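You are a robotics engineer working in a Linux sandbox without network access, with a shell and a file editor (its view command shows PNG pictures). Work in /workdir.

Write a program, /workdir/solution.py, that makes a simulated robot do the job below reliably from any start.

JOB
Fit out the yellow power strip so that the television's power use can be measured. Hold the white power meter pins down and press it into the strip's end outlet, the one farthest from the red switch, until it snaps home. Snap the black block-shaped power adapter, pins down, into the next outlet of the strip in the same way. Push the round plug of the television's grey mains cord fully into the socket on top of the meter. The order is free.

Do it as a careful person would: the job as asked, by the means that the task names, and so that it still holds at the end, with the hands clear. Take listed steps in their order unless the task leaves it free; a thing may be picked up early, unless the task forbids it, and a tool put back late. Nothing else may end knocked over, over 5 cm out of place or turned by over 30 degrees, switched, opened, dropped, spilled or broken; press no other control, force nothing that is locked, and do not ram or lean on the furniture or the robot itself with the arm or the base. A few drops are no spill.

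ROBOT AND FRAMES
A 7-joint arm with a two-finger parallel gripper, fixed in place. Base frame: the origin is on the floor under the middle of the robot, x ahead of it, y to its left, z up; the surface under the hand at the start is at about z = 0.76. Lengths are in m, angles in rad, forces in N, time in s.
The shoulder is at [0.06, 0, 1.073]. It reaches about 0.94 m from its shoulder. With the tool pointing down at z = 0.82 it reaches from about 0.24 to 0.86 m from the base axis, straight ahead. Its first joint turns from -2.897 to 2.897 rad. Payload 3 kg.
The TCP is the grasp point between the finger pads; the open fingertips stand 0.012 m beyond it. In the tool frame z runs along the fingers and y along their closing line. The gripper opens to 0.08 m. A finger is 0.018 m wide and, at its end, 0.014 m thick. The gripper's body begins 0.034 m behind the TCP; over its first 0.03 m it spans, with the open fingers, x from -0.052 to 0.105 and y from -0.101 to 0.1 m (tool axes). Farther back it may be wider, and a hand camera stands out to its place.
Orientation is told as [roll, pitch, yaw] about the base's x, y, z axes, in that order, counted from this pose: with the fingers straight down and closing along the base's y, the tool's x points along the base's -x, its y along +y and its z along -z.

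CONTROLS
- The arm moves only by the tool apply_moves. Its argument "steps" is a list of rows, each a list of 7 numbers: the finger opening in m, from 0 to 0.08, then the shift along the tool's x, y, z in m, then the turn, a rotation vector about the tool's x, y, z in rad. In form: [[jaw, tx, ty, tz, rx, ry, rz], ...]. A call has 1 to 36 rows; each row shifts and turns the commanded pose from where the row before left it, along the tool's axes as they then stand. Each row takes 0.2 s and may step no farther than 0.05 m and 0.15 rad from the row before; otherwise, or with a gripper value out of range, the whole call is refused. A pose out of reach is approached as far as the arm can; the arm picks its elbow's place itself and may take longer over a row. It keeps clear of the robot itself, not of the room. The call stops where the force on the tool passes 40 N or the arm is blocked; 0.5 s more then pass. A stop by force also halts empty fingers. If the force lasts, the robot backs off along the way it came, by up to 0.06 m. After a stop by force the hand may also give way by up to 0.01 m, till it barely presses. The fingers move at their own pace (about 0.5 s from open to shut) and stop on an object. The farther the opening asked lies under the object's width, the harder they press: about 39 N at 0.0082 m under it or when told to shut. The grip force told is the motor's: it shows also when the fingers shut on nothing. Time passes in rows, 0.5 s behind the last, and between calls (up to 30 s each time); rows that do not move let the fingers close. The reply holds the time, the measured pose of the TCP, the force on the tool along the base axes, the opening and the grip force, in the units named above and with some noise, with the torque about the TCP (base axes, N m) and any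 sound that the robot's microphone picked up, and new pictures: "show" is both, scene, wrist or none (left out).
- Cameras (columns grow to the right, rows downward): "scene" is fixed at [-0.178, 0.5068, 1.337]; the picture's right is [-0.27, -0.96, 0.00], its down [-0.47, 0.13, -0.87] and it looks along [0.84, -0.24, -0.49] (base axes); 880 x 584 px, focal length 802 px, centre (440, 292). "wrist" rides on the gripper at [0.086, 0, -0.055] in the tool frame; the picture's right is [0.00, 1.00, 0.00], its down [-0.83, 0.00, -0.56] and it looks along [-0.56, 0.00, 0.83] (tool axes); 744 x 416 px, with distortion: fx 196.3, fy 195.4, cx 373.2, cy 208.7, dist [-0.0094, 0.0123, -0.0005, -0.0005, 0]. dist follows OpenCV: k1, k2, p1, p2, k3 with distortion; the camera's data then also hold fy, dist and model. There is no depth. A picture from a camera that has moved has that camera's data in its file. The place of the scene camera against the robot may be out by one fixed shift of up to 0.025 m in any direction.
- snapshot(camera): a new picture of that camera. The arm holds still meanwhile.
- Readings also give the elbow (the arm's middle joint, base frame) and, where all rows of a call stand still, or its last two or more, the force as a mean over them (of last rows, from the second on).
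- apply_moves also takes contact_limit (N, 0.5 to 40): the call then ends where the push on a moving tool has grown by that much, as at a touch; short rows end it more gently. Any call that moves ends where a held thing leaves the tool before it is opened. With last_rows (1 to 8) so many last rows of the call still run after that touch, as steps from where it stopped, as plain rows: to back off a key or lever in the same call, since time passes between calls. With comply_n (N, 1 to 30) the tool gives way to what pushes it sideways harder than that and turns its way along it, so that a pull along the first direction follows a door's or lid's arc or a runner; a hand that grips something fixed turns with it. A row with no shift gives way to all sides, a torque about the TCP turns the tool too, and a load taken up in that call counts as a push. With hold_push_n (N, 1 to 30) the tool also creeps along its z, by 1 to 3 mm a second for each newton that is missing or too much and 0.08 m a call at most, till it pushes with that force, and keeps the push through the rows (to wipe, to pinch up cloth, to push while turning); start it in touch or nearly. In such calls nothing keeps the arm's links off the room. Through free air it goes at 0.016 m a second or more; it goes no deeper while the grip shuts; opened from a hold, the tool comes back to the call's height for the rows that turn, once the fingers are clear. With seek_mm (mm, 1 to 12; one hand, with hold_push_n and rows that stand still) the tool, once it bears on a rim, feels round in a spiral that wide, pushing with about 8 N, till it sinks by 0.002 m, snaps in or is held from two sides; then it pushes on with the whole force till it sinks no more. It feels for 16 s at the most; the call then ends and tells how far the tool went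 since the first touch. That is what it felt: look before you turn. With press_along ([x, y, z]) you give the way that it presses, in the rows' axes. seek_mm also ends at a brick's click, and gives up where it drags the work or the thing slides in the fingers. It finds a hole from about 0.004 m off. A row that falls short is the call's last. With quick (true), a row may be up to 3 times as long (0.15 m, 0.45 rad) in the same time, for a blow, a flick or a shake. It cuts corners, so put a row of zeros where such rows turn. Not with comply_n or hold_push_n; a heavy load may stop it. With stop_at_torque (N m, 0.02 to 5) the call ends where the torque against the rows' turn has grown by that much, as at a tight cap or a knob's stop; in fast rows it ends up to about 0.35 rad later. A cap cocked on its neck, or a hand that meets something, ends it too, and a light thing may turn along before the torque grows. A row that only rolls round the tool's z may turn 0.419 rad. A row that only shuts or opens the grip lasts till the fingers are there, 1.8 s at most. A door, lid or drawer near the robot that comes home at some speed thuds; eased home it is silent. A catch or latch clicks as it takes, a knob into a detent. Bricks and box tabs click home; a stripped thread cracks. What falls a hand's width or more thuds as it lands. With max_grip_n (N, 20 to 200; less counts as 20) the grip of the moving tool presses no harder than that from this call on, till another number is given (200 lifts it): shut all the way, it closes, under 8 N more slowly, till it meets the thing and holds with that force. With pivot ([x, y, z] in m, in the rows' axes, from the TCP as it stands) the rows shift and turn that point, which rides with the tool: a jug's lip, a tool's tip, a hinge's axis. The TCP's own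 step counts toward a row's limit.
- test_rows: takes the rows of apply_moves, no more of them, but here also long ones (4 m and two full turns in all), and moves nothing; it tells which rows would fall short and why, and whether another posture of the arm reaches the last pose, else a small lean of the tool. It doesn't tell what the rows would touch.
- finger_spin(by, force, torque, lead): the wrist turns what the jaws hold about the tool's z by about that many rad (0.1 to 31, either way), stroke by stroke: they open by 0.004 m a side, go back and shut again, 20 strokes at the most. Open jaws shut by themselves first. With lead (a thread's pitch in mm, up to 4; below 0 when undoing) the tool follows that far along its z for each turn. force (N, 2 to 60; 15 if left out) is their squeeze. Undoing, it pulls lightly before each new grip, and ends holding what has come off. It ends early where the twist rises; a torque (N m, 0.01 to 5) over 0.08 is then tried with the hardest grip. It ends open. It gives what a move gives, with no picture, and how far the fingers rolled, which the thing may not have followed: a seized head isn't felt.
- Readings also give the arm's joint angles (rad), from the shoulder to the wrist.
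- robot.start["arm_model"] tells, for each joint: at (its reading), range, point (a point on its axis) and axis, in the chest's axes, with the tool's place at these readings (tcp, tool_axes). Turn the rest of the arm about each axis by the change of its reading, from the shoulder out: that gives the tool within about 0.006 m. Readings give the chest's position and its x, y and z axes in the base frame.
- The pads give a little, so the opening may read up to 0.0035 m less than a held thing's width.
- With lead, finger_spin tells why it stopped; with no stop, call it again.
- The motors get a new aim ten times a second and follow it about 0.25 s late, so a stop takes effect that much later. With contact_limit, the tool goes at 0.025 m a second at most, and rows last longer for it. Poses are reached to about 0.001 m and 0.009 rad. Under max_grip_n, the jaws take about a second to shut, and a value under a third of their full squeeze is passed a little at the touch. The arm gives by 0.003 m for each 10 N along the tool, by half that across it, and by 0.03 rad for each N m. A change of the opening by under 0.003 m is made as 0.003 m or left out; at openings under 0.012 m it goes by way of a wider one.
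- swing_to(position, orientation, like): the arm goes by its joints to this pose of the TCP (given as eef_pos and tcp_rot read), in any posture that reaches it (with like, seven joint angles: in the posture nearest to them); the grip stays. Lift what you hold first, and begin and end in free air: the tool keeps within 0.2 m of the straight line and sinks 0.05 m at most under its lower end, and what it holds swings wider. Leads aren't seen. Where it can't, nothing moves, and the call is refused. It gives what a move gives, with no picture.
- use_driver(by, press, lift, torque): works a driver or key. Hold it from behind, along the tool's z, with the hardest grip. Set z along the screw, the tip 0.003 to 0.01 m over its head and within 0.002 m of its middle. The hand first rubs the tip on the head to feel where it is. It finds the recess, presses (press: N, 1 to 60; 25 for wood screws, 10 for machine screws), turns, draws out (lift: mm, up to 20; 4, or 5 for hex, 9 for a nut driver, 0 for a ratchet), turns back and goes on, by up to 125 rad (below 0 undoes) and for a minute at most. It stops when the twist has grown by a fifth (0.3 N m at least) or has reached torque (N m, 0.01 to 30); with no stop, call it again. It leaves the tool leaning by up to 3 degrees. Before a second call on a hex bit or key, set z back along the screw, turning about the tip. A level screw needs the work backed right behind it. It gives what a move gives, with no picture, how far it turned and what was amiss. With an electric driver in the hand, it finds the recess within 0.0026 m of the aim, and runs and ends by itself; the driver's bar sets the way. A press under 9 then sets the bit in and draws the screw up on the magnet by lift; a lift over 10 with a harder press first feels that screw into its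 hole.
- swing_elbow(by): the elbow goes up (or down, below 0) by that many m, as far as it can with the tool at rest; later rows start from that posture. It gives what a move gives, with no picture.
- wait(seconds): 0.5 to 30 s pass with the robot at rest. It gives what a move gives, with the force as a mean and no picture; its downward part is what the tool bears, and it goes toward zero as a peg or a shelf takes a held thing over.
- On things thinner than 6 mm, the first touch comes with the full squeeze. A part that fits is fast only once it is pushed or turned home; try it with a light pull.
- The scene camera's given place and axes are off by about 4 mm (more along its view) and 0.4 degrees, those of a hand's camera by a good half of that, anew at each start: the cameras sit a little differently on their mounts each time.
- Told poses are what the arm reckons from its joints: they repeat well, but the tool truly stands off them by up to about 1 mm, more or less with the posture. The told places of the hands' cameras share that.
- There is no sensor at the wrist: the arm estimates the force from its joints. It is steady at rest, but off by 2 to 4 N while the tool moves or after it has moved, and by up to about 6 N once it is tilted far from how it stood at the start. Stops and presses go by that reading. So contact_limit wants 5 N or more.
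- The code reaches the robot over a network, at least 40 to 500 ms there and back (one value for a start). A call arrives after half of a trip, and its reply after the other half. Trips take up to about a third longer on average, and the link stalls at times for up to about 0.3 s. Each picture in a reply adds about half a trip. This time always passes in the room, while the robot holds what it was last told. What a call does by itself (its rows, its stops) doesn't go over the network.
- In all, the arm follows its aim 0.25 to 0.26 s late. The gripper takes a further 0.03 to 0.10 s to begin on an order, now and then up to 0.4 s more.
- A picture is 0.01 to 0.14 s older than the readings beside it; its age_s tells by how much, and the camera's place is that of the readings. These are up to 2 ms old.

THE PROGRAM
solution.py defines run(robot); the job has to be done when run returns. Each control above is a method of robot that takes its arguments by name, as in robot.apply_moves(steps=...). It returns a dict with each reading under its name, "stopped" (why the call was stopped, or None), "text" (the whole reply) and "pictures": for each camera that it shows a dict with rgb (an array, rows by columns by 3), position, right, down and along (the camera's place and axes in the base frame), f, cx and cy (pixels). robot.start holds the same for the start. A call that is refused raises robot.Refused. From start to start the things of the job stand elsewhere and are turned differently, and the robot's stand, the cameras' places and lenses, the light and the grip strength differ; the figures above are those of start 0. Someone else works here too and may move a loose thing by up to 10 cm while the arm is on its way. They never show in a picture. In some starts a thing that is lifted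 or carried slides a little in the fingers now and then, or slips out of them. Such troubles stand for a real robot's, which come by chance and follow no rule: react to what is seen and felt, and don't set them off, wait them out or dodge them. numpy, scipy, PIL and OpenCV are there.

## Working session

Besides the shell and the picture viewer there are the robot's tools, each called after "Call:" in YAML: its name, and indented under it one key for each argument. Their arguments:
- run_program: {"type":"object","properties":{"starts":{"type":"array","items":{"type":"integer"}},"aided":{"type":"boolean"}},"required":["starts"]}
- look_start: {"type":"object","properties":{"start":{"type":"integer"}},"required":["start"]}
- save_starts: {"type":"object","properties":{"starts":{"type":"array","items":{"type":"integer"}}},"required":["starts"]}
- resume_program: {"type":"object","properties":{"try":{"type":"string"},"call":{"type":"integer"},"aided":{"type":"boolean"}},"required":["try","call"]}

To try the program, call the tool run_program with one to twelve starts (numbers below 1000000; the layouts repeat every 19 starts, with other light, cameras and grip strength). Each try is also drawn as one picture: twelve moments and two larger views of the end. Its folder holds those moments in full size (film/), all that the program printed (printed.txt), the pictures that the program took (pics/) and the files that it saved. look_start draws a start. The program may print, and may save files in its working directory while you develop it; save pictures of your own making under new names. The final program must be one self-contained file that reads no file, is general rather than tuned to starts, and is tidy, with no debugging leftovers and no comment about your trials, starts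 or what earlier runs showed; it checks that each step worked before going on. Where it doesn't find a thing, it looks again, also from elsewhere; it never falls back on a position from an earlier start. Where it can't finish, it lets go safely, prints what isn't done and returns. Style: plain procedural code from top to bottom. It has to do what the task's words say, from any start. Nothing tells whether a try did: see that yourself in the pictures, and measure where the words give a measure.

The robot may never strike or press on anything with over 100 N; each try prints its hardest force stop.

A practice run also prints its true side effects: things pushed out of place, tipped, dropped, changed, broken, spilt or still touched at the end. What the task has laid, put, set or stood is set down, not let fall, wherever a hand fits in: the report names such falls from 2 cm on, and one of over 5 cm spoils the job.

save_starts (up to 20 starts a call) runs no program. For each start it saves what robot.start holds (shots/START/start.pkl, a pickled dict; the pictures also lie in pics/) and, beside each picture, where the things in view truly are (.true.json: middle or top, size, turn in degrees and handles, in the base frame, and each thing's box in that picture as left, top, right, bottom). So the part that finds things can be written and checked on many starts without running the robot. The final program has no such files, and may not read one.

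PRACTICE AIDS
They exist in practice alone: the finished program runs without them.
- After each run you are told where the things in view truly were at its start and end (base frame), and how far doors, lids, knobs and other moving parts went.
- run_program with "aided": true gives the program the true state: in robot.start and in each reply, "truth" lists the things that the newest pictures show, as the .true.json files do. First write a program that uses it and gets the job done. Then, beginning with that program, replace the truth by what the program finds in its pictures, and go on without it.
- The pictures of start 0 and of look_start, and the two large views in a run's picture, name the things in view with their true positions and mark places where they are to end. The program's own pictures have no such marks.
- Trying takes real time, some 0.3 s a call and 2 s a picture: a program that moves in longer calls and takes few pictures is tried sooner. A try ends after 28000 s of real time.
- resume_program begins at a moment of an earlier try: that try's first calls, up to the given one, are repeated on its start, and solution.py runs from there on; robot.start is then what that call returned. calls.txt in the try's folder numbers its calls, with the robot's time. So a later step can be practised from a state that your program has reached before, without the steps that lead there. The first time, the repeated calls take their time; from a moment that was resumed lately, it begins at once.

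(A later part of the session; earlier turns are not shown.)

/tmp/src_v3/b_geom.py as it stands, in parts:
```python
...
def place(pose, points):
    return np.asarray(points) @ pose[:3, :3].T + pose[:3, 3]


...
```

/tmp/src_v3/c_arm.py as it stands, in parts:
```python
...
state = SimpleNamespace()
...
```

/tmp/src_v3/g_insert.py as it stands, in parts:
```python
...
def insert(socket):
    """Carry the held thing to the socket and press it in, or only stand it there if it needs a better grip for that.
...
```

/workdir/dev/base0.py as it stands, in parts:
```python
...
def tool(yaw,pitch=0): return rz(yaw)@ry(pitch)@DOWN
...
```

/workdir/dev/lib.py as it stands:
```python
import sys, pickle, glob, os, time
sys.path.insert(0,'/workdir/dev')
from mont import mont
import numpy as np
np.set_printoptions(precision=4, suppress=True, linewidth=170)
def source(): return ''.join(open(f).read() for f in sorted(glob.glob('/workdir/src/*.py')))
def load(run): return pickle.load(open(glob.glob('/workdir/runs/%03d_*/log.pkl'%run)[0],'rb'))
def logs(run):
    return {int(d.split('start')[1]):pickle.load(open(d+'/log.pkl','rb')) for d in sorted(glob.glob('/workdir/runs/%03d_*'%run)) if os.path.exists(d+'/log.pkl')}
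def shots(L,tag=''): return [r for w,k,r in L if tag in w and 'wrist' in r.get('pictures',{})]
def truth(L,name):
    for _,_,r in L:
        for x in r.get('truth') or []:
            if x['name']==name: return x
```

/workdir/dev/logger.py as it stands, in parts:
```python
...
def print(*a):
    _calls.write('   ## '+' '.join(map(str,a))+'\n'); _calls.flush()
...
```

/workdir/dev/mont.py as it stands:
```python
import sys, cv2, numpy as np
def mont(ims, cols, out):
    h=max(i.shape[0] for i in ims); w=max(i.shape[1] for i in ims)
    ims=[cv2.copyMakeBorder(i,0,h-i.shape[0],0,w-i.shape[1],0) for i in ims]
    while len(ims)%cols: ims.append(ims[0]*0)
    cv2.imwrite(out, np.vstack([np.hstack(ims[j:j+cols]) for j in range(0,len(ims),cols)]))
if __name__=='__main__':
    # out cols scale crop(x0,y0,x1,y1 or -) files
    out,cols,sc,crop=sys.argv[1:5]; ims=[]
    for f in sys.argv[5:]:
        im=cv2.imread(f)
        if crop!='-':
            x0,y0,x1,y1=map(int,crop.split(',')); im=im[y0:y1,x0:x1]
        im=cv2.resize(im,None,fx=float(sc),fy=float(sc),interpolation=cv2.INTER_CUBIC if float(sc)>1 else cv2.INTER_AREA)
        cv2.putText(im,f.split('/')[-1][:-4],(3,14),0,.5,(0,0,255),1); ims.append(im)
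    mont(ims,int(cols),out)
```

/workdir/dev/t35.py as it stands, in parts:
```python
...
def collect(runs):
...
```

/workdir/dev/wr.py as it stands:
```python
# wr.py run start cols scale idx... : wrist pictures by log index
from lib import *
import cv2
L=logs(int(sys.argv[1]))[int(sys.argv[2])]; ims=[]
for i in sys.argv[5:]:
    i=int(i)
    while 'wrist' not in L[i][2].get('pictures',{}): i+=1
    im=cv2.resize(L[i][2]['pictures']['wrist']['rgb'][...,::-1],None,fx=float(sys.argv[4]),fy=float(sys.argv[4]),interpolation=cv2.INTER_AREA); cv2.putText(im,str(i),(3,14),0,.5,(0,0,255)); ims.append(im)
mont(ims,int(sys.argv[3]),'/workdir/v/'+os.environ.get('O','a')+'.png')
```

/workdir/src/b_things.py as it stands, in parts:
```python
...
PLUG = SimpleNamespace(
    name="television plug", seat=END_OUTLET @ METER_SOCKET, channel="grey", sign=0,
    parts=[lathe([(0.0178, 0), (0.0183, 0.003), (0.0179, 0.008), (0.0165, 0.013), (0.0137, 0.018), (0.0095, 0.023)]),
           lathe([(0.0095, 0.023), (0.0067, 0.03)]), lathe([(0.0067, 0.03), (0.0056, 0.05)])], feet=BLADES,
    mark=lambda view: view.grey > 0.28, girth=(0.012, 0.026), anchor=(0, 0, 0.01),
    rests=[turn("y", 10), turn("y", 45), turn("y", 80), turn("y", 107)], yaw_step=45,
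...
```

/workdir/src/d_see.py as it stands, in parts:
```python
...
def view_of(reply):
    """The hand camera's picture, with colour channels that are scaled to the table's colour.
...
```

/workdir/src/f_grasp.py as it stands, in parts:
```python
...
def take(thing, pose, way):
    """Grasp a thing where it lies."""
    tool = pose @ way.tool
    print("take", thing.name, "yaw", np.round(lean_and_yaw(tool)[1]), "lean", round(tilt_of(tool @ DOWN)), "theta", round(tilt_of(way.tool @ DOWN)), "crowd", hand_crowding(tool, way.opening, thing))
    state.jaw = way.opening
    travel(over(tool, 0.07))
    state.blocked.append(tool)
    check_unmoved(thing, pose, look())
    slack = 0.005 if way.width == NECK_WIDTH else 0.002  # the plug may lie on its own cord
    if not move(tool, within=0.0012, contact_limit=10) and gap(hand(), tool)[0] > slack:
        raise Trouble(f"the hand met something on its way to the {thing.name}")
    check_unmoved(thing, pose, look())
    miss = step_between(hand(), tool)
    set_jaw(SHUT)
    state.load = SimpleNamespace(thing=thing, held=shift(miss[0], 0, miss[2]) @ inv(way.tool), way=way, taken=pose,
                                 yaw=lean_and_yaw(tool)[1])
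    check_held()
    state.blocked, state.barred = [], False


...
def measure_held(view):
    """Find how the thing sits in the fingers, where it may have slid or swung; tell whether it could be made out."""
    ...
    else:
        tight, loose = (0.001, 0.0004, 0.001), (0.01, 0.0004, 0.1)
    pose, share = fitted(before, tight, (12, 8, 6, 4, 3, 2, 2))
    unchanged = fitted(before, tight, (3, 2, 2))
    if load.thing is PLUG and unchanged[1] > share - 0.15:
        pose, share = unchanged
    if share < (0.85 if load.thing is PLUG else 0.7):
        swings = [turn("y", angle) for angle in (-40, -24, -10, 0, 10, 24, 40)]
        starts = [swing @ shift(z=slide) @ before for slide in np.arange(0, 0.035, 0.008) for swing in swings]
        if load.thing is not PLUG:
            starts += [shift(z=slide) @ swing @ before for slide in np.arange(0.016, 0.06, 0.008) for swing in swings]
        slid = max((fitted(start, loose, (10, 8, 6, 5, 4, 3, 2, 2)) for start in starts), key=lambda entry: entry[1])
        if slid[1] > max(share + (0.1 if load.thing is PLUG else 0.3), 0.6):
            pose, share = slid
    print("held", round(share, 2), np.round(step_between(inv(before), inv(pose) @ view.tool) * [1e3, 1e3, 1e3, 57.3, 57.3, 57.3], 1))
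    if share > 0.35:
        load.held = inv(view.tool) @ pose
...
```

View /workdir/v/a.png

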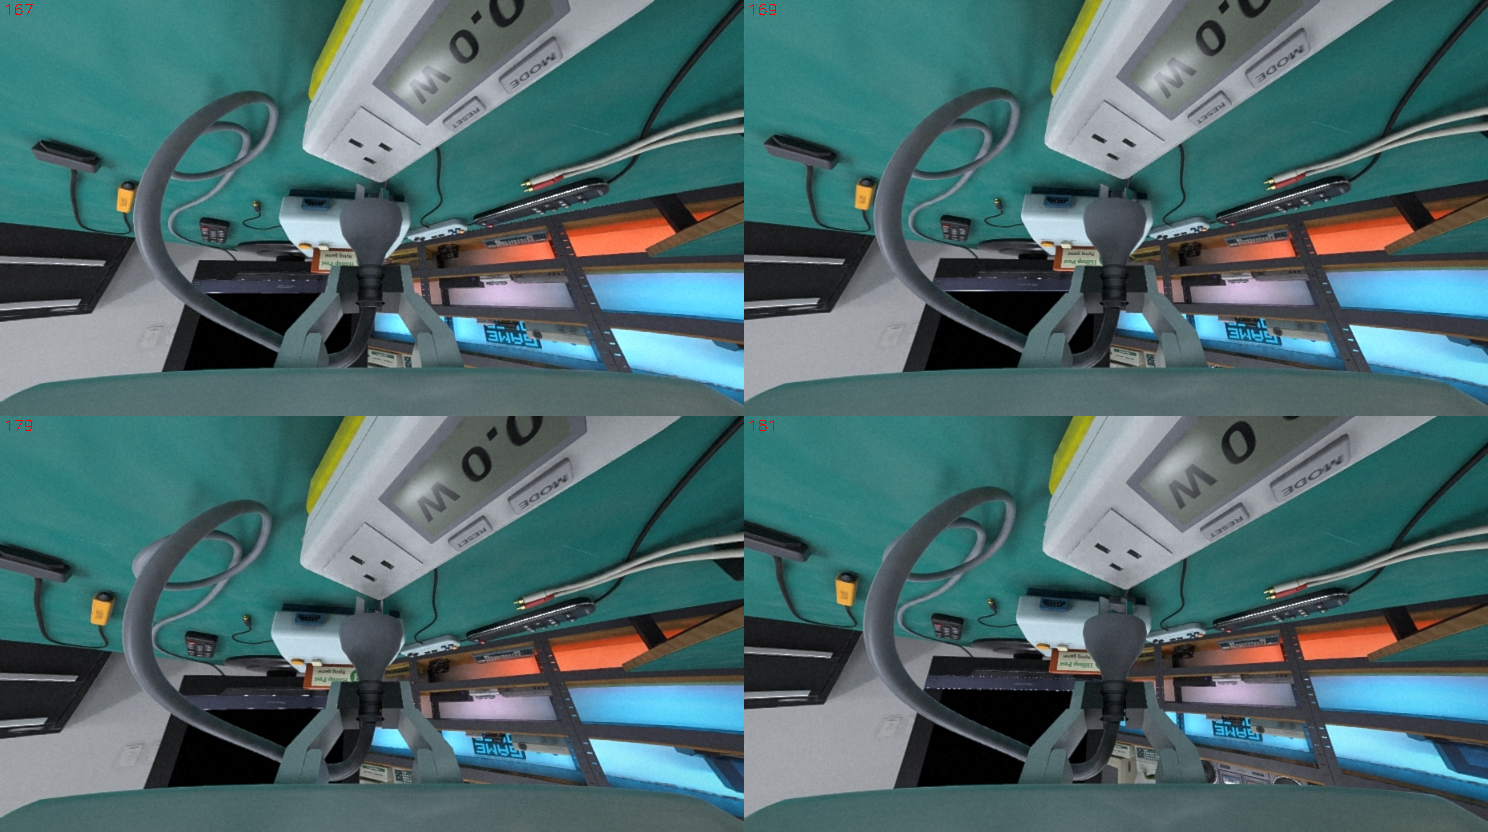

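```bash
cd /workdir && python3 - <<'E'
import sys; sys.path.insert(0,'dev')
from lib import *
L=logs(70)[2033]
for i,(w,k,r) in enumerate(L):
    if i>160 and ('held' in w or 'feel_in' in w) and r.get('truth'):
        t={x['name']:x for x in r['truth']}
        p=t.get('television plug'); m=t.get('meter outlet')
        if p and p['centre'][2]>0.865 and abs(p['centre'][0]-0.6)<0.04 and abs(p['centre'][1]-0.495)<0.015: print(i,w[:30],{k:v for k,v in p.items() if k not in('name','box','size','boxes')}, m and (m['centre'],m['yaw']))
E
awk '/^[0-9]/{c=$1} c>=425' runs/070_start2033/moves.txt | grep '##' | grep -v transport | cut -c1-120 | head -40
```

```text
165 held look<transport<approach<i {'centre': [0.617, 0.489, 0.882], 'yaw': -38.0, 'tilt': 4, 'foot_top_z': [0.848, 0.916]} ([0.599, 0.496, 0.838], -32.0)
167 held look<transport<approach<i {'centre': [0.622, 0.498, 0.884], 'yaw': -36.0, 'tilt': 4, 'foot_top_z': [0.85, 0.919]} ([0.599, 0.496, 0.838], -32.0)
169 held look<insert<advance<plug_ {'centre': [0.623, 0.499, 0.885], 'yaw': -36.0, 'tilt': 5, 'foot_top_z': [0.85, 0.92]} ([0.599, 0.496, 0.838], -32.0)
171 move<carry<feel_in<insert<adva {'centre': [0.6, 0.495, 0.877], 'yaw': -34.0, 'tilt': 5, 'foot_top_z': [0.842, 0.912]} ([0.599, 0.496, 0.838], -32.0)
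172 lower<feel_in<insert<advance<p {'centre': [0.6, 0.495, 0.874], 'yaw': -34.0, 'tilt': 5, 'foot_top_z': [0.839, 0.909]} ([0.599, 0.496, 0.838], -32.0)
173 feel_in<insert<advance<plug_in {'centre': [0.6, 0.495, 0.873], 'yaw': -34.0, 'tilt': 1, 'foot_top_z': [0.84, 0.906]} ([0.599, 0.496, 0.838], -32.0)
179 held look<transport<approach<i {'centre': [0.623, 0.498, 0.881], 'yaw': -35.0, 'tilt': 1, 'foot_top_z': [0.848, 0.914]} ([0.599, 0.496, 0.838], -32.0)
181 held look<insert<advance<plug_ {'centre': [0.626, 0.498, 0.885], 'yaw': -35.0, 'tilt': 5, 'foot_top_z': [0.849, 0.92]} ([0.599, 0.496, 0.838], -32.0)
183 move<carry<feel_in<insert<adva {'centre': [0.601, 0.494, 0.877], 'yaw': -27.0, 'tilt': 3, 'foot_top_z': [0.842, 0.911]} ([0.599, 0.496, 0.838], -32.0)
184 move<carry<feel_in<insert<adva {'centre': [0.601, 0.496, 0.876], 'yaw': -27.0, 'tilt': 3, 'foot_top_z': [0.842, 0.91]} ([0.599, 0.496, 0.838], -32.0)
185 lower<feel_in<insert<advance<p {'centre': [0.601, 0.496, 0.873], 'yaw': -27.0, 'tilt': 2, 'foot_top_z': [0.839, 0.907]} ([0.599, 0.496, 0.838], -32.0)
186 feel_in<insert<advance<plug_in {'centre': [0.601, 0.495, 0.873], 'yaw': -27.0, 'tilt': 0, 'foot_top_z': [0.84, 0.906]} ([0.6, 0.496, 0.838], -32.0)
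192 held look<transport<approach<i {'centre': [0.612, 0.497, 0.881], 'yaw': -27.0, 'tilt': 1, 'foot_top_z': [0.847, 0.914]} ([0.599, 0.495, 0.838], -32.0)
194 held look<transport<approach<i {'centre': [0.624, 0.502, 0.884], 'yaw': -27.0, 'tilt': 1, 'foot_top_z': [0.851, 0.918]} ([0.599, 0.495, 0.838], -32.0)
196 held look<insert<advance<plug_ {'centre': [0.624, 0.503, 0.884], 'yaw': -26.0, 'tilt': 1, 'foot_top_z': [0.851, 0.918]} ([0.599, 0.495, 0.838], -32.0)
198 move<carry<feel_in<insert<adva {'centre': [0.6, 0.496, 0.873], 'yaw': -42.0, 'tilt': 2, 'foot_top_z': [0.839, 0.907]} ([0.599, 0.495, 0.838], -32.0)
199 move<carry<feel_in<insert<adva {'centre': [0.601, 0.495, 0.873], 'yaw': -42.0, 'tilt': 1, 'foot_top_z': [0.84, 0.907]} ([0.599, 0.495, 0.838], -32.0)
200 move<carry<feel_in<insert<adva {'centre': [0.601, 0.495, 0.873], 'yaw': -42.0, 'tilt': 1, 'foot_top_z': [0.84, 0.907]} ([0.6, 0.495, 0.838], -32.0)
201 lower<feel_in<insert<advance<p {'centre': [0.601, 0.495, 0.873], 'yaw': -42.0, 'tilt': 1, 'foot_top_z': [0.84, 0.907]} ([0.6, 0.495, 0.838], -32.0)
202 feel_in<insert<advance<plug_in {'centre': [0.6, 0.495, 0.873], 'yaw': -38.0, 'tilt': 0, 'foot_top_z': [0.84, 0.906]} ([0.6, 0.495, 0.838], -32.0)
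208 held look<transport<approach<i {'centre': [0.613, 0.497, 0.878], 'yaw': -38.0, 'tilt': 0, 'foot_top_z': [0.845, 0.911]} ([0.6, 0.495, 0.838], -32.0)
210 held look<transport<approach<i {'centre': [0.623, 0.496, 0.889], 'yaw': -40.0, 'tilt': 3, 'foot_top_z': [0.855, 0.923]} ([0.6, 0.495, 0.838], -32.0)
212 held look<insert<advance<plug_ {'centre': [0.624, 0.497, 0.885], 'yaw': -40.0, 'tilt': 3, 'foot_top_z': [0.851, 0.92]} ([0.6, 0.495, 0.838], -32.0)
214 move<carry<feel_in<insert<adva {'centre': [0.599, 0.494, 0.876], 'yaw': -18.0, 'tilt': 3, 'foot_top_z': [0.842, 0.91]} ([0.6, 0.495, 0.838], -32.0)
215 move<carry<feel_in<insert<adva {'centre': [0.6, 0.494, 0.877], 'yaw': -17.0, 'tilt': 3, 'foot_top_z': [0.843, 0.911]} ([0.6, 0.495, 0.838], -32.0)
216 move<carry<feel_in<insert<adva {'centre': [0.599, 0.495, 0.877], 'yaw': -18.0, 'tilt': 3, 'foot_top_z': [0.843, 0.911]} ([0.6, 0.495, 0.838], -32.0)
217 lower<feel_in<insert<advance<p {'centre': [0.599, 0.495, 0.873], 'yaw': -17.0, 'tilt': 3, 'foot_top_z': [0.839, 0.908]} ([0.6, 0.495, 0.838], -32.0)
218 feel_in<insert<advance<plug_in {'centre': [0.6, 0.493, 0.873], 'yaw': -17.0, 'tilt': 0, 'foot_top_z': [0.84, 0.906]} ([0.6, 0.495, 0.838], -32.0)
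223 held look<transport<approach<i {'centre': [0.621, 0.502, 0.881], 'yaw': -17.0, 'tilt': 0, 'foot_top_z': [0.848, 0.914]} ([0.6, 0.495, 0.838], -32.0)
225 held look<insert<advance<plug_ {'centre': [0.622, 0.504, 0.885], 'yaw': -17.0, 'tilt': 3, 'foot_top_z': [0.85, 0.919]} ([0.6, 0.495, 0.838], -32.0)
227 move<carry<feel_in<insert<adva {'centre': [0.599, 0.496, 0.876], 'yaw': -51.0, 'tilt': 2, 'foot_top_z': [0.842, 0.91]} ([0.6, 0.495, 0.838], -32.0)
228 move<carry<feel_in<insert<adva {'centre': [0.6, 0.495, 0.876], 'yaw': -51.0, 'tilt': 2, 'foot_top_z': [0.842, 0.91]} ([0.6, 0.495, 0.838], -32.0)
229 move<carry<feel_in<insert<adva {'centre': [0.6, 0.496, 0.877], 'yaw': -51.0, 'tilt': 2, 'foot_top_z': [0.843, 0.911]} ([0.6, 0.495, 0.838], -32.0)
230 lower<feel_in<insert<advance<p {'centre': [0.599, 0.495, 0.873], 'yaw': -51.0, 'tilt': 2, 'foot_top_z': [0.839, 0.907]} ([0.6, 0.495, 0.838], -32.0)
231 feel_in<insert<advance<plug_in {'centre': [0.6, 0.495, 0.873], 'yaw': -51.0, 'tilt': 0, 'foot_top_z': [0.84, 0.906]} ([0.6, 0.495, 0.838], -32.0)
238 held look<transport<set_down<p {'centre': [0.598, 0.496, 0.882], 'yaw': -55.0, 'tilt': 7, 'foot_top_z': [0.847, 0.917]} ([0.6, 0.495, 0.838], -32.0)
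240 held look<transport<set_down<p {'centre': [0.596, 0.5, 0.882], 'yaw': -58.0, 'tilt': 15, 'foot_top_z': [0.845, 0.919]} ([0.6, 0.495, 0.838], -32.0)
242 held look<transport<set_down<p {'centre': [0.593, 0.502, 0.883], 'yaw': -63.0, 'tilt': 22, 'foot_top_z': [0.844, 0.921]} ([0.6, 0.495, 0.838], -32.0)
244 held look<transport<set_down<p {'centre': [0.592, 0.504, 0.88], 'yaw': -68.0, 'tilt': 27, 'foot_top_z': [0.841, 0.919]} ([0.6, 0.495, 0.838], -32.0)
246 held look<transport<set_down<p {'centre': [0.59, 0.507, 0.88], 'yaw': -74.0, 'tilt': 33, 'foot_top_z': [0.84, 0.92]} ([0.6, 0.495, 0.838], -32.0)
248 held look<transport<set_down<p {'centre': [0.589, 0.509, 0.88], 'yaw': -81.0, 'tilt': 40, 'foot_top_z': [0.839, 0.92]} ([0.6, 0.495, 0.838], -32.0)
252 held look<transport<set_down<p {'centre': [0.585, 0.508, 0.884], 'yaw': -100.0, 'tilt': 53, 'foot_top_z': [0.844, 0.924]} ([0.6, 0.495, 0.838], -32.0)
254 held look<transport<set_down<p {'centre': [0.583, 0.497, 0.884], 'yaw': -111.0, 'tilt': 58, 'foot_top_z': [0.845, 0.923]} ([0.6, 0.495, 0.838], -32.0)
256 held look<transport<set_down<p {'centre': [0.581, 0.485, 0.882], 'yaw': -120.0, 'tilt': 62, 'foot_top_z': [0.844, 0.921]} ([0.6, 0.495, 0.838], -32.0)
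371 held look<transport<approach<i {'centre': [0.614, 0.498, 0.885], 'yaw': -37.0, 'tilt': 4, 'foot_top_z': [0.851, 0.92]} ([0.6, 0.495, 0.838], -32.0)
373 held look<insert<advance<plug_ {'centre': [0.614, 0.499, 0.887], 'yaw': -37.0, 'tilt': 4, 'foot_top_z': [0.853, 0.922]} ([0.6, 0.495, 0.838], -32.0)
375 move<carry<feel_in<insert<adva {'centre': [0.592, 0.491, 0.879], 'yaw': -36.0, 'tilt': 4, 'foot_top_z': [0.844, 0.913]} ([0.6, 0.495, 0.838], -32.0)
376 move<carry<feel_in<insert<adva {'centre': [0.592, 0.492, 0.879], 'yaw': -36.0, 'tilt': 4, 'foot_top_z': [0.845, 0.914]} ([0.6, 0.495, 0.838], -32.0)
377 lower<feel_in<insert<advance<p {'centre': [0.592, 0.492, 0.874], 'yaw': -36.0, 'tilt': 4, 'foot_top_z': [0.839, 0.908]} ([0.6, 0.495, 0.838], -32.0)
378 feel_in<insert<advance<plug_in {'centre': [0.593, 0.491, 0.873], 'yaw': -35.0, 'tilt': 1, 'foot_top_z': [0.84, 0.907]} ([0.6, 0.495, 0.838], -32.0)
384 held look<transport<approach<i {'centre': [0.604, 0.495, 0.886], 'yaw': -35.0, 'tilt': 2, 'foot_top_z': [0.853, 0.92]} ([0.6, 0.495, 0.838], -32.0)
386 held look<transport<approach<i {'centre': [0.614, 0.499, 0.885], 'yaw': -35.0, 'tilt': 4, 'foot_top_z': [0.851, 0.919]} ([0.6, 0.495, 0.838], -32.0)
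388 held look<insert<advance<plug_ {'centre': [0.616, 0.499, 0.888], 'yaw': -35.0, 'tilt': 4, 'foot_top_z': [0.853, 0.922]} ([0.6, 0.495, 0.838], -32.0)
390 move<carry<feel_in<insert<adva {'centre': [0.594, 0.49, 0.881], 'yaw': -27.0, 'tilt': 3, 'foot_top_z': [0.846, 0.915]} ([0.6, 0.495, 0.838], -32.0)
391 move<carry<feel_in<insert<adva {'centre': [0.594, 0.489, 0.879], 'yaw': -27.0, 'tilt': 4, 'foot_top_z': [0.845, 0.914]} ([0.6, 0.495, 0.838], -32.0)
392 move<carry<feel_in<insert<adva {'centre': [0.593, 0.49, 0.88], 'yaw': -27.0, 'tilt': 3, 'foot_top_z': [0.846, 0.914]} ([0.6, 0.495, 0.838], -32.0)
393 lower<feel_in<insert<advance<p {'centre': [0.593, 0.49, 0.873], 'yaw': -27.0, 'tilt': 4, 'foot_top_z': [0.839, 0.908]} ([0.6, 0.495, 0.838], -32.0)
394 feel_in<insert<advance<plug_in {'centre': [0.592, 0.489, 0.873], 'yaw': -28.0, 'tilt': 3, 'foot_top_z': [0.839, 0.907]} ([0.6, 0.495, 0.838], -32.0)
399 held look<transport<approach<i {'centre': [0.604, 0.495, 0.885], 'yaw': -28.0, 'tilt': 3, 'foot_top_z': [0.851, 0.92]} ([0.6, 0.495, 0.838], -32.0)
401 held look<transport<approach<i {'centre': [0.615, 0.501, 0.886], 'yaw': -28.0, 'tilt': 3, 'foot_top_z': [0.852, 0.921]} ([0.6, 0.495, 0.838], -32.0)
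403 held look<insert<advance<plug_ {'centre': [0.613, 0.501, 0.887], 'yaw': -30.0, 'tilt': 6, 'foot_top_z': [0.852, 0.922]} ([0.6, 0.495, 0.838], -32.0)
405 move<carry<feel_in<insert<adva {'centre': [0.591, 0.492, 0.879], 'yaw': -47.0, 'tilt': 3, 'foot_top_z': [0.845, 0.913]} ([0.6, 0.495, 0.838], -32.0)
406 move<carry<feel_in<insert<adva {'centre': [0.592, 0.492, 0.879], 'yaw': -47.0, 'tilt': 4, 'foot_top_z': [0.845, 0.913]} ([0.6, 0.495, 0.838], -32.0)
407 lower<feel_in<insert<advance<p {'centre': [0.592, 0.493, 0.874], 'yaw': -47.0, 'tilt': 4, 'foot_top_z': [0.839, 0.908]} ([0.6, 0.495, 0.838], -32.0)
408 feel_in<insert<advance<plug_in {'centre': [0.591, 0.492, 0.873], 'yaw': -49.0, 'tilt': 4, 'foot_top_z': [0.839, 0.908]} ([0.6, 0.495, 0.838], -32.0)
414 held look<transport<approach<i {'centre': [0.613, 0.497, 0.886], 'yaw': -49.0, 'tilt': 5, 'foot_top_z': [0.851, 0.92]} ([0.6, 0.495, 0.838], -32.0)
416 held look<insert<advance<plug_ {'centre': [0.614, 0.497, 0.888], 'yaw': -49.0, 'tilt': 4, 'foot_top_z': [0.854, 0.922]} ([0.6, 0.495, 0.838], -32.0)
418 move<carry<feel_in<insert<adva {'centre': [0.593, 0.488, 0.879], 'yaw': -25.0, 'tilt': 4, 'foot_top_z': [0.845, 0.913]} ([0.6, 0.495, 0.838], -32.0)
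419 move<carry<feel_in<insert<adva {'centre': [0.593, 0.489, 0.88], 'yaw': -25.0, 'tilt': 5, 'foot_top_z': [0.845, 0.914]} ([0.6, 0.495, 0.838], -32.0)
420 move<carry<feel_in<insert<adva {'centre': [0.593, 0.488, 0.88], 'yaw': -25.0, 'tilt': 4, 'foot_top_z': [0.845, 0.914]} ([0.6, 0.495, 0.838], -32.0)
421 lower<feel_in<insert<advance<p {'centre': [0.594, 0.488, 0.874], 'yaw': -25.0, 'tilt': 5, 'foot_top_z': [0.839, 0.908]} ([0.6, 0.495, 0.838], -32.0)
422 feel_in<insert<advance<plug_in {'centre': [0.594, 0.487, 0.873], 'yaw': -26.0, 'tilt': 3, 'foot_top_z': [0.839, 0.908]} ([0.6, 0.495, 0.838], -32.0)
428 held look<transport<approach<i {'centre': [0.603, 0.495, 0.887], 'yaw': -26.0, 'tilt': 4, 'foot_top_z': [0.852, 0.921]} ([0.6, 0.495, 0.838], -32.0)
430 held look<transport<approach<i {'centre': [0.612, 0.501, 0.884], 'yaw': -26.0, 'tilt': 6, 'foot_top_z': [0.849, 0.919]} ([0.6, 0.495, 0.838], -32.0)
432 held look<insert<advance<plug_ {'centre': [0.612, 0.501, 0.888], 'yaw': -24.0, 'tilt': 5, 'foot_top_z': [0.853, 0.923]} ([0.6, 0.495, 0.838], -32.0)
434 move<carry<feel_in<insert<adva {'centre': [0.589, 0.493, 0.879], 'yaw': -57.0, 'tilt': 6, 'foot_top_z': [0.844, 0.914]} ([0.6, 0.495, 0.838], -32.0)
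435 move<carry<feel_in<insert<adva {'centre': [0.59, 0.494, 0.879], 'yaw': -57.0, 'tilt': 6, 'foot_top_z': [0.844, 0.914]} ([0.6, 0.495, 0.838], -32.0)
436 lower<feel_in<insert<advance<p {'centre': [0.59, 0.494, 0.874], 'yaw': -57.0, 'tilt': 6, 'foot_top_z': [0.839, 0.909]} ([0.6, 0.495, 0.838], -32.0)
437 feel_in<insert<advance<plug_in {'centre': [0.589, 0.492, 0.874], 'yaw': -58.0, 'tilt': 8, 'foot_top_z': [0.838, 0.909]} ([0.6, 0.495, 0.838], -32.0)
444 held look<transport<set_down<p {'centre': [0.587, 0.494, 0.886], 'yaw': -62.0, 'tilt': 13, 'foot_top_z': [0.848, 0.924]} ([0.6, 0.495, 0.838], -32.0)
446 held look<transport<set_down<p {'centre': [0.585, 0.498, 0.886], 'yaw': -66.0, 'tilt': 19, 'foot_top_z': [0.847, 0.926]} ([0.6, 0.495, 0.838], -32.0)
448 held look<transport<set_down<p {'centre': [0.584, 0.5, 0.888], 'yaw': -72.0, 'tilt': 26, 'foot_top_z': [0.847, 0.929]} ([0.6, 0.495, 0.838], -32.0)
450 held look<transport<set_down<p {'centre': [0.582, 0.503, 0.88], 'yaw': -79.0, 'tilt': 32, 'foot_top_z': [0.839, 0.922]} ([0.6, 0.495, 0.838], -32.0)
452 held look<transport<set_down<p {'centre': [0.581, 0.505, 0.878], 'yaw': -86.0, 'tilt': 38, 'foot_top_z': [0.836, 0.92]} ([0.6, 0.495, 0.838], -32.0)
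454 held look<transport<set_down<p {'centre': [0.581, 0.507, 0.878], 'yaw': -95.0, 'tilt': 43, 'foot_top_z': [0.836, 0.92]} ([0.6, 0.495, 0.838], -32.0)
458 held look<transport<set_down<p {'centre': [0.58, 0.506, 0.886], 'yaw': -113.0, 'tilt': 54, 'foot_top_z': [0.846, 0.927]} ([0.6, 0.495, 0.838], -32.0)
460 held look<transport<set_down<p {'centre': [0.579, 0.495, 0.887], 'yaw': -122.0, 'tilt': 58, 'foot_top_z': [0.848, 0.927]} ([0.6, 0.495, 0.838], -32.0)
462 held look<transport<set_down<p {'centre': [0.579, 0.49, 0.889], 'yaw': -128.0, 'tilt': 61, 'foot_top_z': [0.85, 0.927]} ([0.6, 0.495, 0.838], -32.0)
464 held look<transport<set_down<p {'centre': [0.578, 0.481, 0.889], 'yaw': -134.0, 'tilt': 64, 'foot_top_z': [0.852, 0.926]} ([0.6, 0.495, 0.838], -32.0)
   ## held 0.39 [ 0.2  0.2  0.2  0.6  1.7 -1.5]
   ##   truth plug: dyaw -6 tilt 4/3 d [ 9.  8. -4.]
   ## held 0.44 [-0.2  0.3  0.  -1.2 -1.  -0.4]
   ##   truth plug: dyaw -8 tilt 6/1 d [ 9.  7. -4.]
   ## socket 0 [-0.7 -0.5  0.   0.   0.   0.1]
   ## held 0.42 [ 0.   0.2  0.1 -0.1  0.5 -1. ]
   ##   truth plug: dyaw -8 tilt 5/1 d [ 9.  8. -4.]
   ## touch 14.5
   ## seek [ 2.1 -0.4 13.9  0.7  0.3  0.6] 
   ## Starting afresh: the pins of the television plug do not find the slots.
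   ## held 0.43 [  0.3   0.    0.4  -3.7 -10.7   3.8]
   ##   truth plug: dyaw 26 tilt 13/16 d [ 6. -1. -4.]
   ## held 0.44 [ 0.1 -0.1  0.1 -0.4  3.4  0.5]
   ##   truth plug: dyaw 27 tilt 19/18 d [ 8. -2. -5.]
   ## held 0.67 [  0.2  -0.2   0.3   2.  -18.1  -1.9]
   ##   truth plug: dyaw 26 tilt 26/43 d [-1.  1. -2.]
   ## held 0.51 [-0.  -0.2 -0.1  0.6 -0.5  0.9]
   ##   truth plug: dyaw 28 tilt 32/50 d [-1.  0. -1.]
   ## held 0.39 [ 0.2 -0.   0.1 -0.5  0.2 -0.5]
   ##   truth plug: dyaw 25 tilt 38/55 d [-1.  1. -1.]
   ## held 0.42 [ 0.3 -0.1  0.2 -0.7  2.4 -0.2]
   ##   truth plug: dyaw 23 tilt 43/59 d [-0.  1. -2.]
   ## held 0.54 [ 0.4 -0.1  0.3 -0.6  0.6 -0.8]
   ##   truth plug: dyaw 19 tilt 48/63 d [ 0.  0. -2.]
   ## held 0.51 [ 0.2 -0.2  0.2  0.4  1.6  0.8]
   ##   truth plug: dyaw 16 tilt 54/67 d [ 1.  0. -2.]
   ## held 0.46 [ 0.2  0.   0.2 -0.6  0.5 -0.2]
   ##   truth plug: dyaw 11 tilt 58/71 d [ 1.  0. -3.]
   ## held 0.51 [ 0.1  0.   0.1 -0.1  0.6  0. ]
   ##   truth plug: dyaw 8 tilt 61/74 d [ 1. -1. -3.]
   ## held 0.47 [-0.1  0.1 -0.1  0.1  1.1 -0.1]
   ##   truth plug: dyaw 6 tilt 64/76 d [-0. -1. -4.]
   ## held 0.54 [-0.  -0.   0.   0.1 -0.8  0.1]
   ##   truth plug: dyaw 2 tilt 67/79 d [ 1. -1. -3.]
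   ## held 0.56 [-0.  -0.   0.  -0.4 -0.   0.5]
   ##   truth plug: dyaw 1 tilt 68/80 d [-0. -1. -3.]
   ## held 0.57 [-0.  -0.1  0.   0.9  0.7 -0.3]
   ##   truth plug: dyaw -0 tilt 70/81 d [ 0. -1. -4.]
   ## held 0.52 [ 0.  -0.   0.1  0.6 -0.7  0.2]
   ##   truth plug: dyaw -2 tilt 71/83 d [-0. -0. -3.]
```

```bash
cd /workdir && awk '/^[0-9]/{c=$1} c>=335 && c<=378' runs/070_start2033/moves.txt | sed 's/ q\[[^]]*\]//; s/<advance<plug_in//; s/contact_limit/cl/' | grep -v 'transport \[' | grep -v '^[0-9]* look<' | cut -c1-140; python3 - <<'E'
import sys; sys.path.insert(0,'dev')
from lib import *
L=logs(70)[2033]
for i in (173,174,175,176,177,186,187,188,189):
    w,k,r=L[i]; t={x['name']:x for x in r.get('truth') or []}; p=t.get('television plug')
    print(i,w[:20],r['eef_pos'],r['force'],p and (p['centre'],p['yaw'],p.get('tilt'),p['foot_top_z']))
E
```

```text
336 travel<look<look_wide {} n0 | t1529 p[0.6294, 0.3888, 1.0098] r[  0.2   0.  131.5] F[-0.8, 2.3, -0.8] op0.0794  
338 travel<look<look_wide {} n0 | t1533 p[0.618, 0.5063, 1.0098] r[   0.1   -0.1 -125.8] F[-0.5, 1.2, -1.1] op0.0794  
   ## depth [ -3.4 -54.7 -60.9  -1.5  90.6 -59.1]
340 travel<look_low<find_twist<g<choose_plug_grip<advance {} n0 | t1543 p[0.5515, 0.3936, 1.0101] r[  0.  -25.  -39.9] F[-1.0, 2.3, -0.1] op
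341 move<travel<look_low<find_twist<g {} n3 | t1544 p[0.551, 0.395, 0.9064] r[ -0.1 -25.  -39.9] F[-1.8, 1.8, -0.3] op0.0794  
342 move<look_low<find_twist<g<choose_plug_grip {'cl': 8} n2 | t1548 p[0.5516, 0.394, 0.8364] r[ -0.1 -25.  -39.9] F[-1.7, 2.5, 0.1] op0.079
344 move<look_low<find_twist<g<choose_plug_grip {} n2 | t1550 p[0.5509, 0.3938, 0.9071] r[  0.3 -25.2 -40.5] F[-0.2, 1.9, -1.3] op0.0794  
345 move<travel<look_low<find_twist<g {} n3 | t1551 p[0.5515, 0.3939, 1.0091] r[  0.3 -25.2 -40.5] F[-1.3, 1.5, -3.3] op0.0794  
346 travel<look_low<find_twist<g<choose_plug_grip<advance {} n0 | t1552 p[0.6013, 0.5145, 1.0098] r[ -0.2 -25.1  -4.9] F[-1.3, 0.7, -0.7] op
347 move<travel<look_low<find_twist<g {} n2 | t1553 p[0.6005, 0.5142, 0.9351] r[  0.3 -24.9  -5.4] F[-0.1, 1.4, 0.2] op0.0794  
348 move<look_low<find_twist<g<choose_plug_grip {'cl': 8} n2 | t1557 p[0.6013, 0.5136, 0.864] r[ -0.3 -25.   -4.7] F[-0.1, 2.4, 0.0] op0.079
350 move<look_low<find_twist<g<choose_plug_grip {} n2 | t1559 p[0.6005, 0.5138, 0.9342] r[  0.1 -24.8  -4.7] F[-1.7, 1.0, -2.2] op0.0794  
   ## twist 2 0.69 8.69 2.79 yaw -156
   ##   truth plug: dyaw -1 tilt 85/85 d [-0.  1. -1.]
   ## take television plug yaw -69.0 lean 40 theta 45 crowd 0
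351 move<travel<take {} n2 | t1562 p[0.6006, 0.5134, 1.0104] r[  0.2 -24.8  -4.8] F[-1.0, 2.4, -1.1] op0.035  
352 travel<take {} n0 | t1564 p[0.5802, 0.4116, 1.01] r[  1.9  40.5 -68.4] F[0.0, 0.8, -1.9] op0.035  
353 move<travel<take {} n4 | t1566 p[0.5801, 0.4121, 0.8506] r[  1.7  40.5 -68.9] F[0.4, 0.5, -1.7] op0.035  
   ## unmoved 0.9 [  1.   0.  -0.  -0. -12.  -2.]
355 move<take {'cl': 10} n2 | t1570 p[0.5806, 0.4121, 0.7822] r[  1.5  40.4 -68.6] F[-0.2, 0.2, 0.1] op0.035  
   ## unmoved 0.83 [  1.  -0.  -0.  -9. -10. -11.]
357 set_jaw<take {} n4 | t1573 p[0.5806, 0.4119, 0.7821] r[  1.4  40.4 -68.8] F[0.5, 0.8, -0.6] op0.0106  
358 transport<approach<insert {'cl': 12} n12 | t1576 p[0.5809, 0.4118, 0.8115] r[ 28.   11.2 -34.7] F[0.5, 1.4, -0.7] op0.0106  
   ## held 0.62 [-0.2 -0.2 -6.9  2.1  2.8 -0.6]
   ##   truth plug: dyaw 4 tilt 58/60 d [ 4.  2. -7.]
360 transport<approach<insert {'cl': 12} n8 | t1581 p[0.5829, 0.4176, 0.8666] r[ 27.5 -11.  -21.2] F[-0.9, 1.0, -3.3] op0.0106  
   ## held 0.33 [-0.  -0.1  0.   0.7  1.3 -0.1]
   ##   truth plug: dyaw 4 tilt 39/41 d [ 6.  3. -5.]
362 transport<approach<insert {'cl': 12} n6 | t1585 p[0.5888, 0.4327, 0.9042] r[ 21.6 -24.9 -10.4] F[-0.4, 2.8, -0.7] op0.0106  
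   ## held 0.4 [ 0.1  0.   0.1  0.3  2.4 -0.8]
   ##   truth plug: dyaw 4 tilt 24/26 d [ 7.  3. -4.]
364 transport<approach<insert {'cl': 12} n3 | t1588 p[0.5946, 0.4458, 0.9096] r[ 16.3 -30.5  -3.8] F[-0.6, 1.4, -2.6] op0.0106  
   ## held 0.38 [ 0.1 -0.1  0.1 -0.4  1.9  0.4]
   ##   truth plug: dyaw 4 tilt 17/17 d [ 8.  3. -4.]
366 transport<approach<insert {'cl': 12} n3 | t1591 p[0.6036, 0.4673, 0.9103] r[  9.4 -34.5   4.3] F[0.5, 0.2, -1.3] op0.0106  
   ## held 0.31 [ 0.1 -0.1  0.1  1.2 -2.2 -0.2]
   ##   truth plug: dyaw 4 tilt 10/10 d [ 8.  4. -4.]
368 transport<approach<insert {'cl': 12} n3 | t1594 p[0.6084, 0.4788, 0.9113] r[  3.5 -36.3  10.8] F[-1.4, 2.0, -3.1] op0.0106  
   ## held 0.22 [-0.1 -0.1  0.   0.5 -0.6  0.1]
   ##   truth plug: dyaw 4 tilt 6/5 d [ 8.  4. -4.]
370 transport<approach<insert {'cl': 12} n3 | t1597 p[0.6177, 0.5001, 0.9117] r[ -2.7 -38.   17.7] F[-0.6, 2.3, -3.3] op0.0106  
   ## held 0.34 [-0.  -0.1 -0.   0.5 -0.5 -0.7]
   ##   truth plug: dyaw 4 tilt 4/0 d [ 8.  4. -3.]
372 move<carry<transport<approach<insert {'cl': 12} n1 | t1600 p[0.6171, 0.5012, 0.9135] r[ -2.7 -37.9  17.7] F[-0.9, 1.4, -2.0] op0.0106  
   ## socket 0 [1.  0.4 0.  0.  0.  1.2]
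   ## held 0.35 [-0.  -0.   0.   0.9  0.4 -0.8]
   ##   truth plug: dyaw 4 tilt 4/0 d [ 8.  4. -3.]
374 move<carry<insert {'cl': 12} n3 | t1602 p[0.5963, 0.4941, 0.9118] r[ -2.7 -37.9  18.8] F[-0.5, 2.2, -1.7] op0.0106  
375 move<carry<feel_in<insert<advance {'cl': 12} n1 | t1603 p[0.5952, 0.4932, 0.9048] r[ -2.7 -37.9  18.7] F[-1.6, 1.4, -1.3] op0.0106  
376 move<carry<feel_in<insert<advance {'cl': 12} n1 | t1604 p[0.5959, 0.4938, 0.9055] r[ -2.7 -37.4  19.2] F[-1.0, 2.8, -1.7] op0.0106  
377 lower<feel_in<insert {'cl': 6} n6 | t1606 p[0.5961, 0.4937, 0.8997] r[ -2.7 -37.4  19.2] F[-0.6, 1.1, -0.9] op0.0106 stopped in row 6: t
   ## touch 14.2
378 feel_in<insert {'hold_push_n': 12, 'seek_mm': 4} n3 | t1623 p[0.5961, 0.492, 0.8995] r[ -2.3 -38.4  19. ] F[2.4, 3.4, 7.3] op0.0106  
   ## seek [ 1.2 -0.5 14.1  0.6 -0.1  0.3] 
173 feel_in<insert<advan [0.5988, 0.4946, 0.8999] [-1.6, 2.6, 6.0] ([0.6, 0.495, 0.873], -34.0, 1, [0.84, 0.906])
174 bear<insert<advance< [0.5989, 0.4946, 0.8999] [-1.5, 2.4, 6.2] ([0.6, 0.495, 0.873], -34.0, 1, [0.84, 0.906])
175 bear<insert<advance< [0.5985, 0.4942, 0.898] [-4.6, 4.4, 0.5] ([0.599, 0.495, 0.871], -34.0, 1, [0.838, 0.904])
176 bear<insert<advance< [0.5987, 0.4941, 0.8979] [-3.4, 4.4, -0.5] ([0.6, 0.494, 0.871], -34.0, 1, [0.838, 0.904])
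177 move<carry<insert<ad [0.5993, 0.4938, 0.9103] [-1.7, 3.6, -2.3] ([0.6, 0.494, 0.883], -34.0, 1, [0.85, 0.916])
186 feel_in<insert<advan [0.5993, 0.4948, 0.9004] [-0.2, 3.6, 5.5] ([0.601, 0.495, 0.873], -27.0, 0, [0.84, 0.906])
187 bear<insert<advance< [0.5992, 0.4947, 0.9004] [-1.2, 3.5, 6.3] ([0.601, 0.495, 0.873], -27.0, 0, [0.84, 0.906])
188 bear<insert<advance< [0.5991, 0.4943, 0.9004] [-0.4, 2.7, 2.7] ([0.601, 0.495, 0.873], -27.0, 0, [0.84, 0.906])
189 bear<insert<advance< [0.5991, 0.4943, 0.9004] [-0.4, 2.8, 3.0] ([0.601, 0.495, 0.873], -27.0, 0, [0.84, 0.906])
```

```bash
cd /workdir && ls -d runs/06[0-5]_* | wc -l; for r in runs/06[0-5]_*; do grep -h 'afresh\|NOT\|While' $r/printed.txt | sort -u | sed "s|^|$(basename $r) |"; done | cut -c1-120; python3 dev/wr.py 70 2033 3 0.7 356 359 361 365 369 373; grep -ln "held" dev/t*.py dev/u*.py | tail -5
```

```text
61
064_start2021 Starting afresh: the television plug has swung in the fingers.
064_start2021 Starting afresh: the television plug is not between the fingers.
064_start2025 Starting afresh: the pins of the television plug do not find the slots.
064_start2027 Starting afresh: the television plug is not between the fingers.
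065_start2033 Starting afresh: the television plug is no longer where it was.
065_start2033 Starting afresh: the television plug is not between the fingers.
065_start2033 Starting afresh: there is no way to take hold of the television plug.
065_start2033 The television plug is NOT plugged in.
065_start2033 While putting it back: the television plug is not between the fingers.
065_start2036 Starting afresh: the television plug is not between the fingers.
065_start2036 Starting afresh: the television plug was not found.
065_start2036 The television plug is NOT plugged in.
065_start2037 Starting afresh: the hand met something on its way to the television plug.
065_start2038 Starting afresh: the television plug could not be carried on.
065_start2040 Starting afresh: the television plug is not between the fingers.
dev/t70.py
dev/t71.py
dev/t72.py
dev/t9.py
dev/u6.py
```

View /workdir/v/a.png

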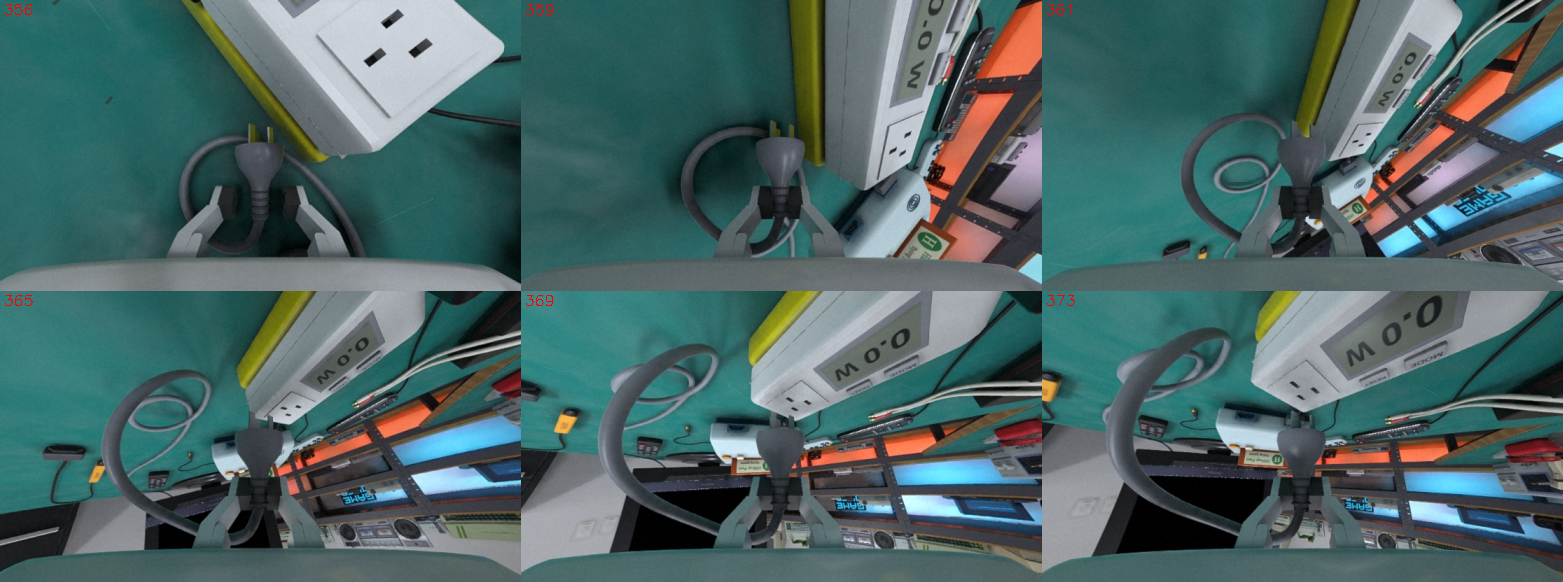

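```bash
cd /workdir && cat dev/t72.py | head -50; cat dev/lib.py | head -40
```

```text
import glob,re,os
for d in sorted(glob.glob('/workdir/runs/0[3-9]*_start*')):
    f=d+'/moves.txt'
    if not os.path.exists(f): continue
    L=[l.strip() for l in open(f) if '##' in l or 'left the tool' in l]
    cur=None; out=[]; hit=False
    for l in L:
        if '## take' in l: cur=l.split()[2]
        if cur=='power':
            m=re.match(r'## held ([\d.]+) \[(.*)\]',l)
            if m:
                v=[float(x) for x in m.group(2).split()]
                if max(abs(x) for x in v)>5 or float(m.group(1))<0.5: out.append('H%s(%.0f,%.0f,%.0f°)'%(m.group(1),v[0],v[2],v[4])); hit=True
            elif 'left the tool' in l: out.append('SLIP'); hit=True
            elif 'afresh' in l: out.append('!'+l[24:50]); hit=True
            elif '## take' in l: out.append('take'+l.split()[7]+'/'+l.split()[9])
            elif '## press' in l: out.append('snap' if 'snap' in l else 'press')
            elif 'inspect power' in l: out.append('i'+l.split()[-2])
    if hit: print(os.path.basename(d),' '.join(out)[:260])
import sys, pickle, glob, os, time
sys.path.insert(0,'/workdir/dev')
from mont import mont
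import numpy as np
np.set_printoptions(precision=4, suppress=True, linewidth=170)
def source(): return ''.join(open(f).read() for f in sorted(glob.glob('/workdir/src/*.py')))
def load(run): return pickle.load(open(glob.glob('/workdir/runs/%03d_*/log.pkl'%run)[0],'rb'))
def logs(run):
    return {int(d.split('start')[1]):pickle.load(open(d+'/log.pkl','rb')) for d in sorted(glob.glob('/workdir/runs/%03d_*'%run)) if os.path.exists(d+'/log.pkl')}
def shots(L,tag=''): return [r for w,k,r in L if tag in w and 'wrist' in r.get('pictures',{})]
def truth(L,name):
    for _,_,r in L:
        for x in r.get('truth') or []:
            if x['name']==name: return x
```

```bash
cd /workdir && cat > dev/h1.py <<'E'
# h1.py variant runs... : chained measure_held on logged plug views
from lib import *
import gc
src=source()
if sys.argv[1]=='neg': src=src.replace("for slide in np.arange(0, 0.035, 0.008) for swing","for slide in np.arange(-0.008, 0.035, 0.008) for swing")
exec(src); import builtins; P=builtins.print
def print(*a): pass
for d in [d for r in sys.argv[2:] for d in sorted(glob.glob('/workdir/runs/%s*/log.pkl'%r))]:
    L=pickle.load(open(d,'rb')); state.home=[]; state.table=0.76; prev=None; out=[]
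    for i,(w,k,r) in enumerate(L):
        if 'set_jaw<take' in w: prev=None
        if w.startswith('held') and k['thing']==PLUG.name:
            t=[x for x in r.get('truth') or [] if x['name']==PLUG.name]
            state.mount=k['mount']
            held=k['before'] if prev is None or 'swing' in w else prev
            state.load=SimpleNamespace(thing=PLUG,held=held); v=view_of(r); measure_held(v); prev=state.load.held
            if t: out.append(int(round(norm(place(v.tool@prev,[0,0,.017])-t[0]['centre'])*1e3)))
    P(d.split('/')[-2],' '.join(map(str,out)),flush=True); del L; gc.collect()
E
(cd dev; time python3 h1.py old 070 > /tmp/h_old.txt & time python3 h1.py neg 070 > /tmp/h_neg.txt; wait); cat /tmp/h_old.txt /tmp/h_neg.txt; ls runs/*/log.pkl | cut -d/ -f2 | cut -d_ -f1 | uniq -c | tail -20
```

```text
070_start2033 1 1 1 2 2 2 1 1 2 1 1 0 1 2 2 2 2 2 2 1 2 1 1 2 1 1 4 1 1 1 1 1 1 1 1 1 2 2 1 8 9 9 10 10 10 10 10 10 10 10 9 9 9 11 11 12 12 12 8 10 2 2 2 2 2 3 3 3 4 3 3 4 3 4 4 3 3 3 2 3 3 3
070_start2033 1 1 1 2 2 2 1 1 2 1 1 0 1 2 2 2 2 2 2 1 2 1 1 2 1 1 4 1 1 1 1 1 1 1 1 1 2 2 1 8 9 9 10 10 10 10 10 10 10 10 9 9 9 11 11 12 12 12 8 10 2 2 2 2 2 3 3 3 4 3 3 4 3 4 4 3 3 3 2 3 3 3
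      6 045
      6 046
     10 047
      9 048
      2 049
      2 052
      4 054
      1 055
      1 056
      1 057
     12 058
     10 059
      6 060
      7 061
     12 062
     12 063
      1 067
      1 068
      1 069
      1 070
real	0m40.758s
user	0m40.061s
sys	0m0.242s

real	0m47.354s
user	1m26.859s
sys	0m0.438s
```

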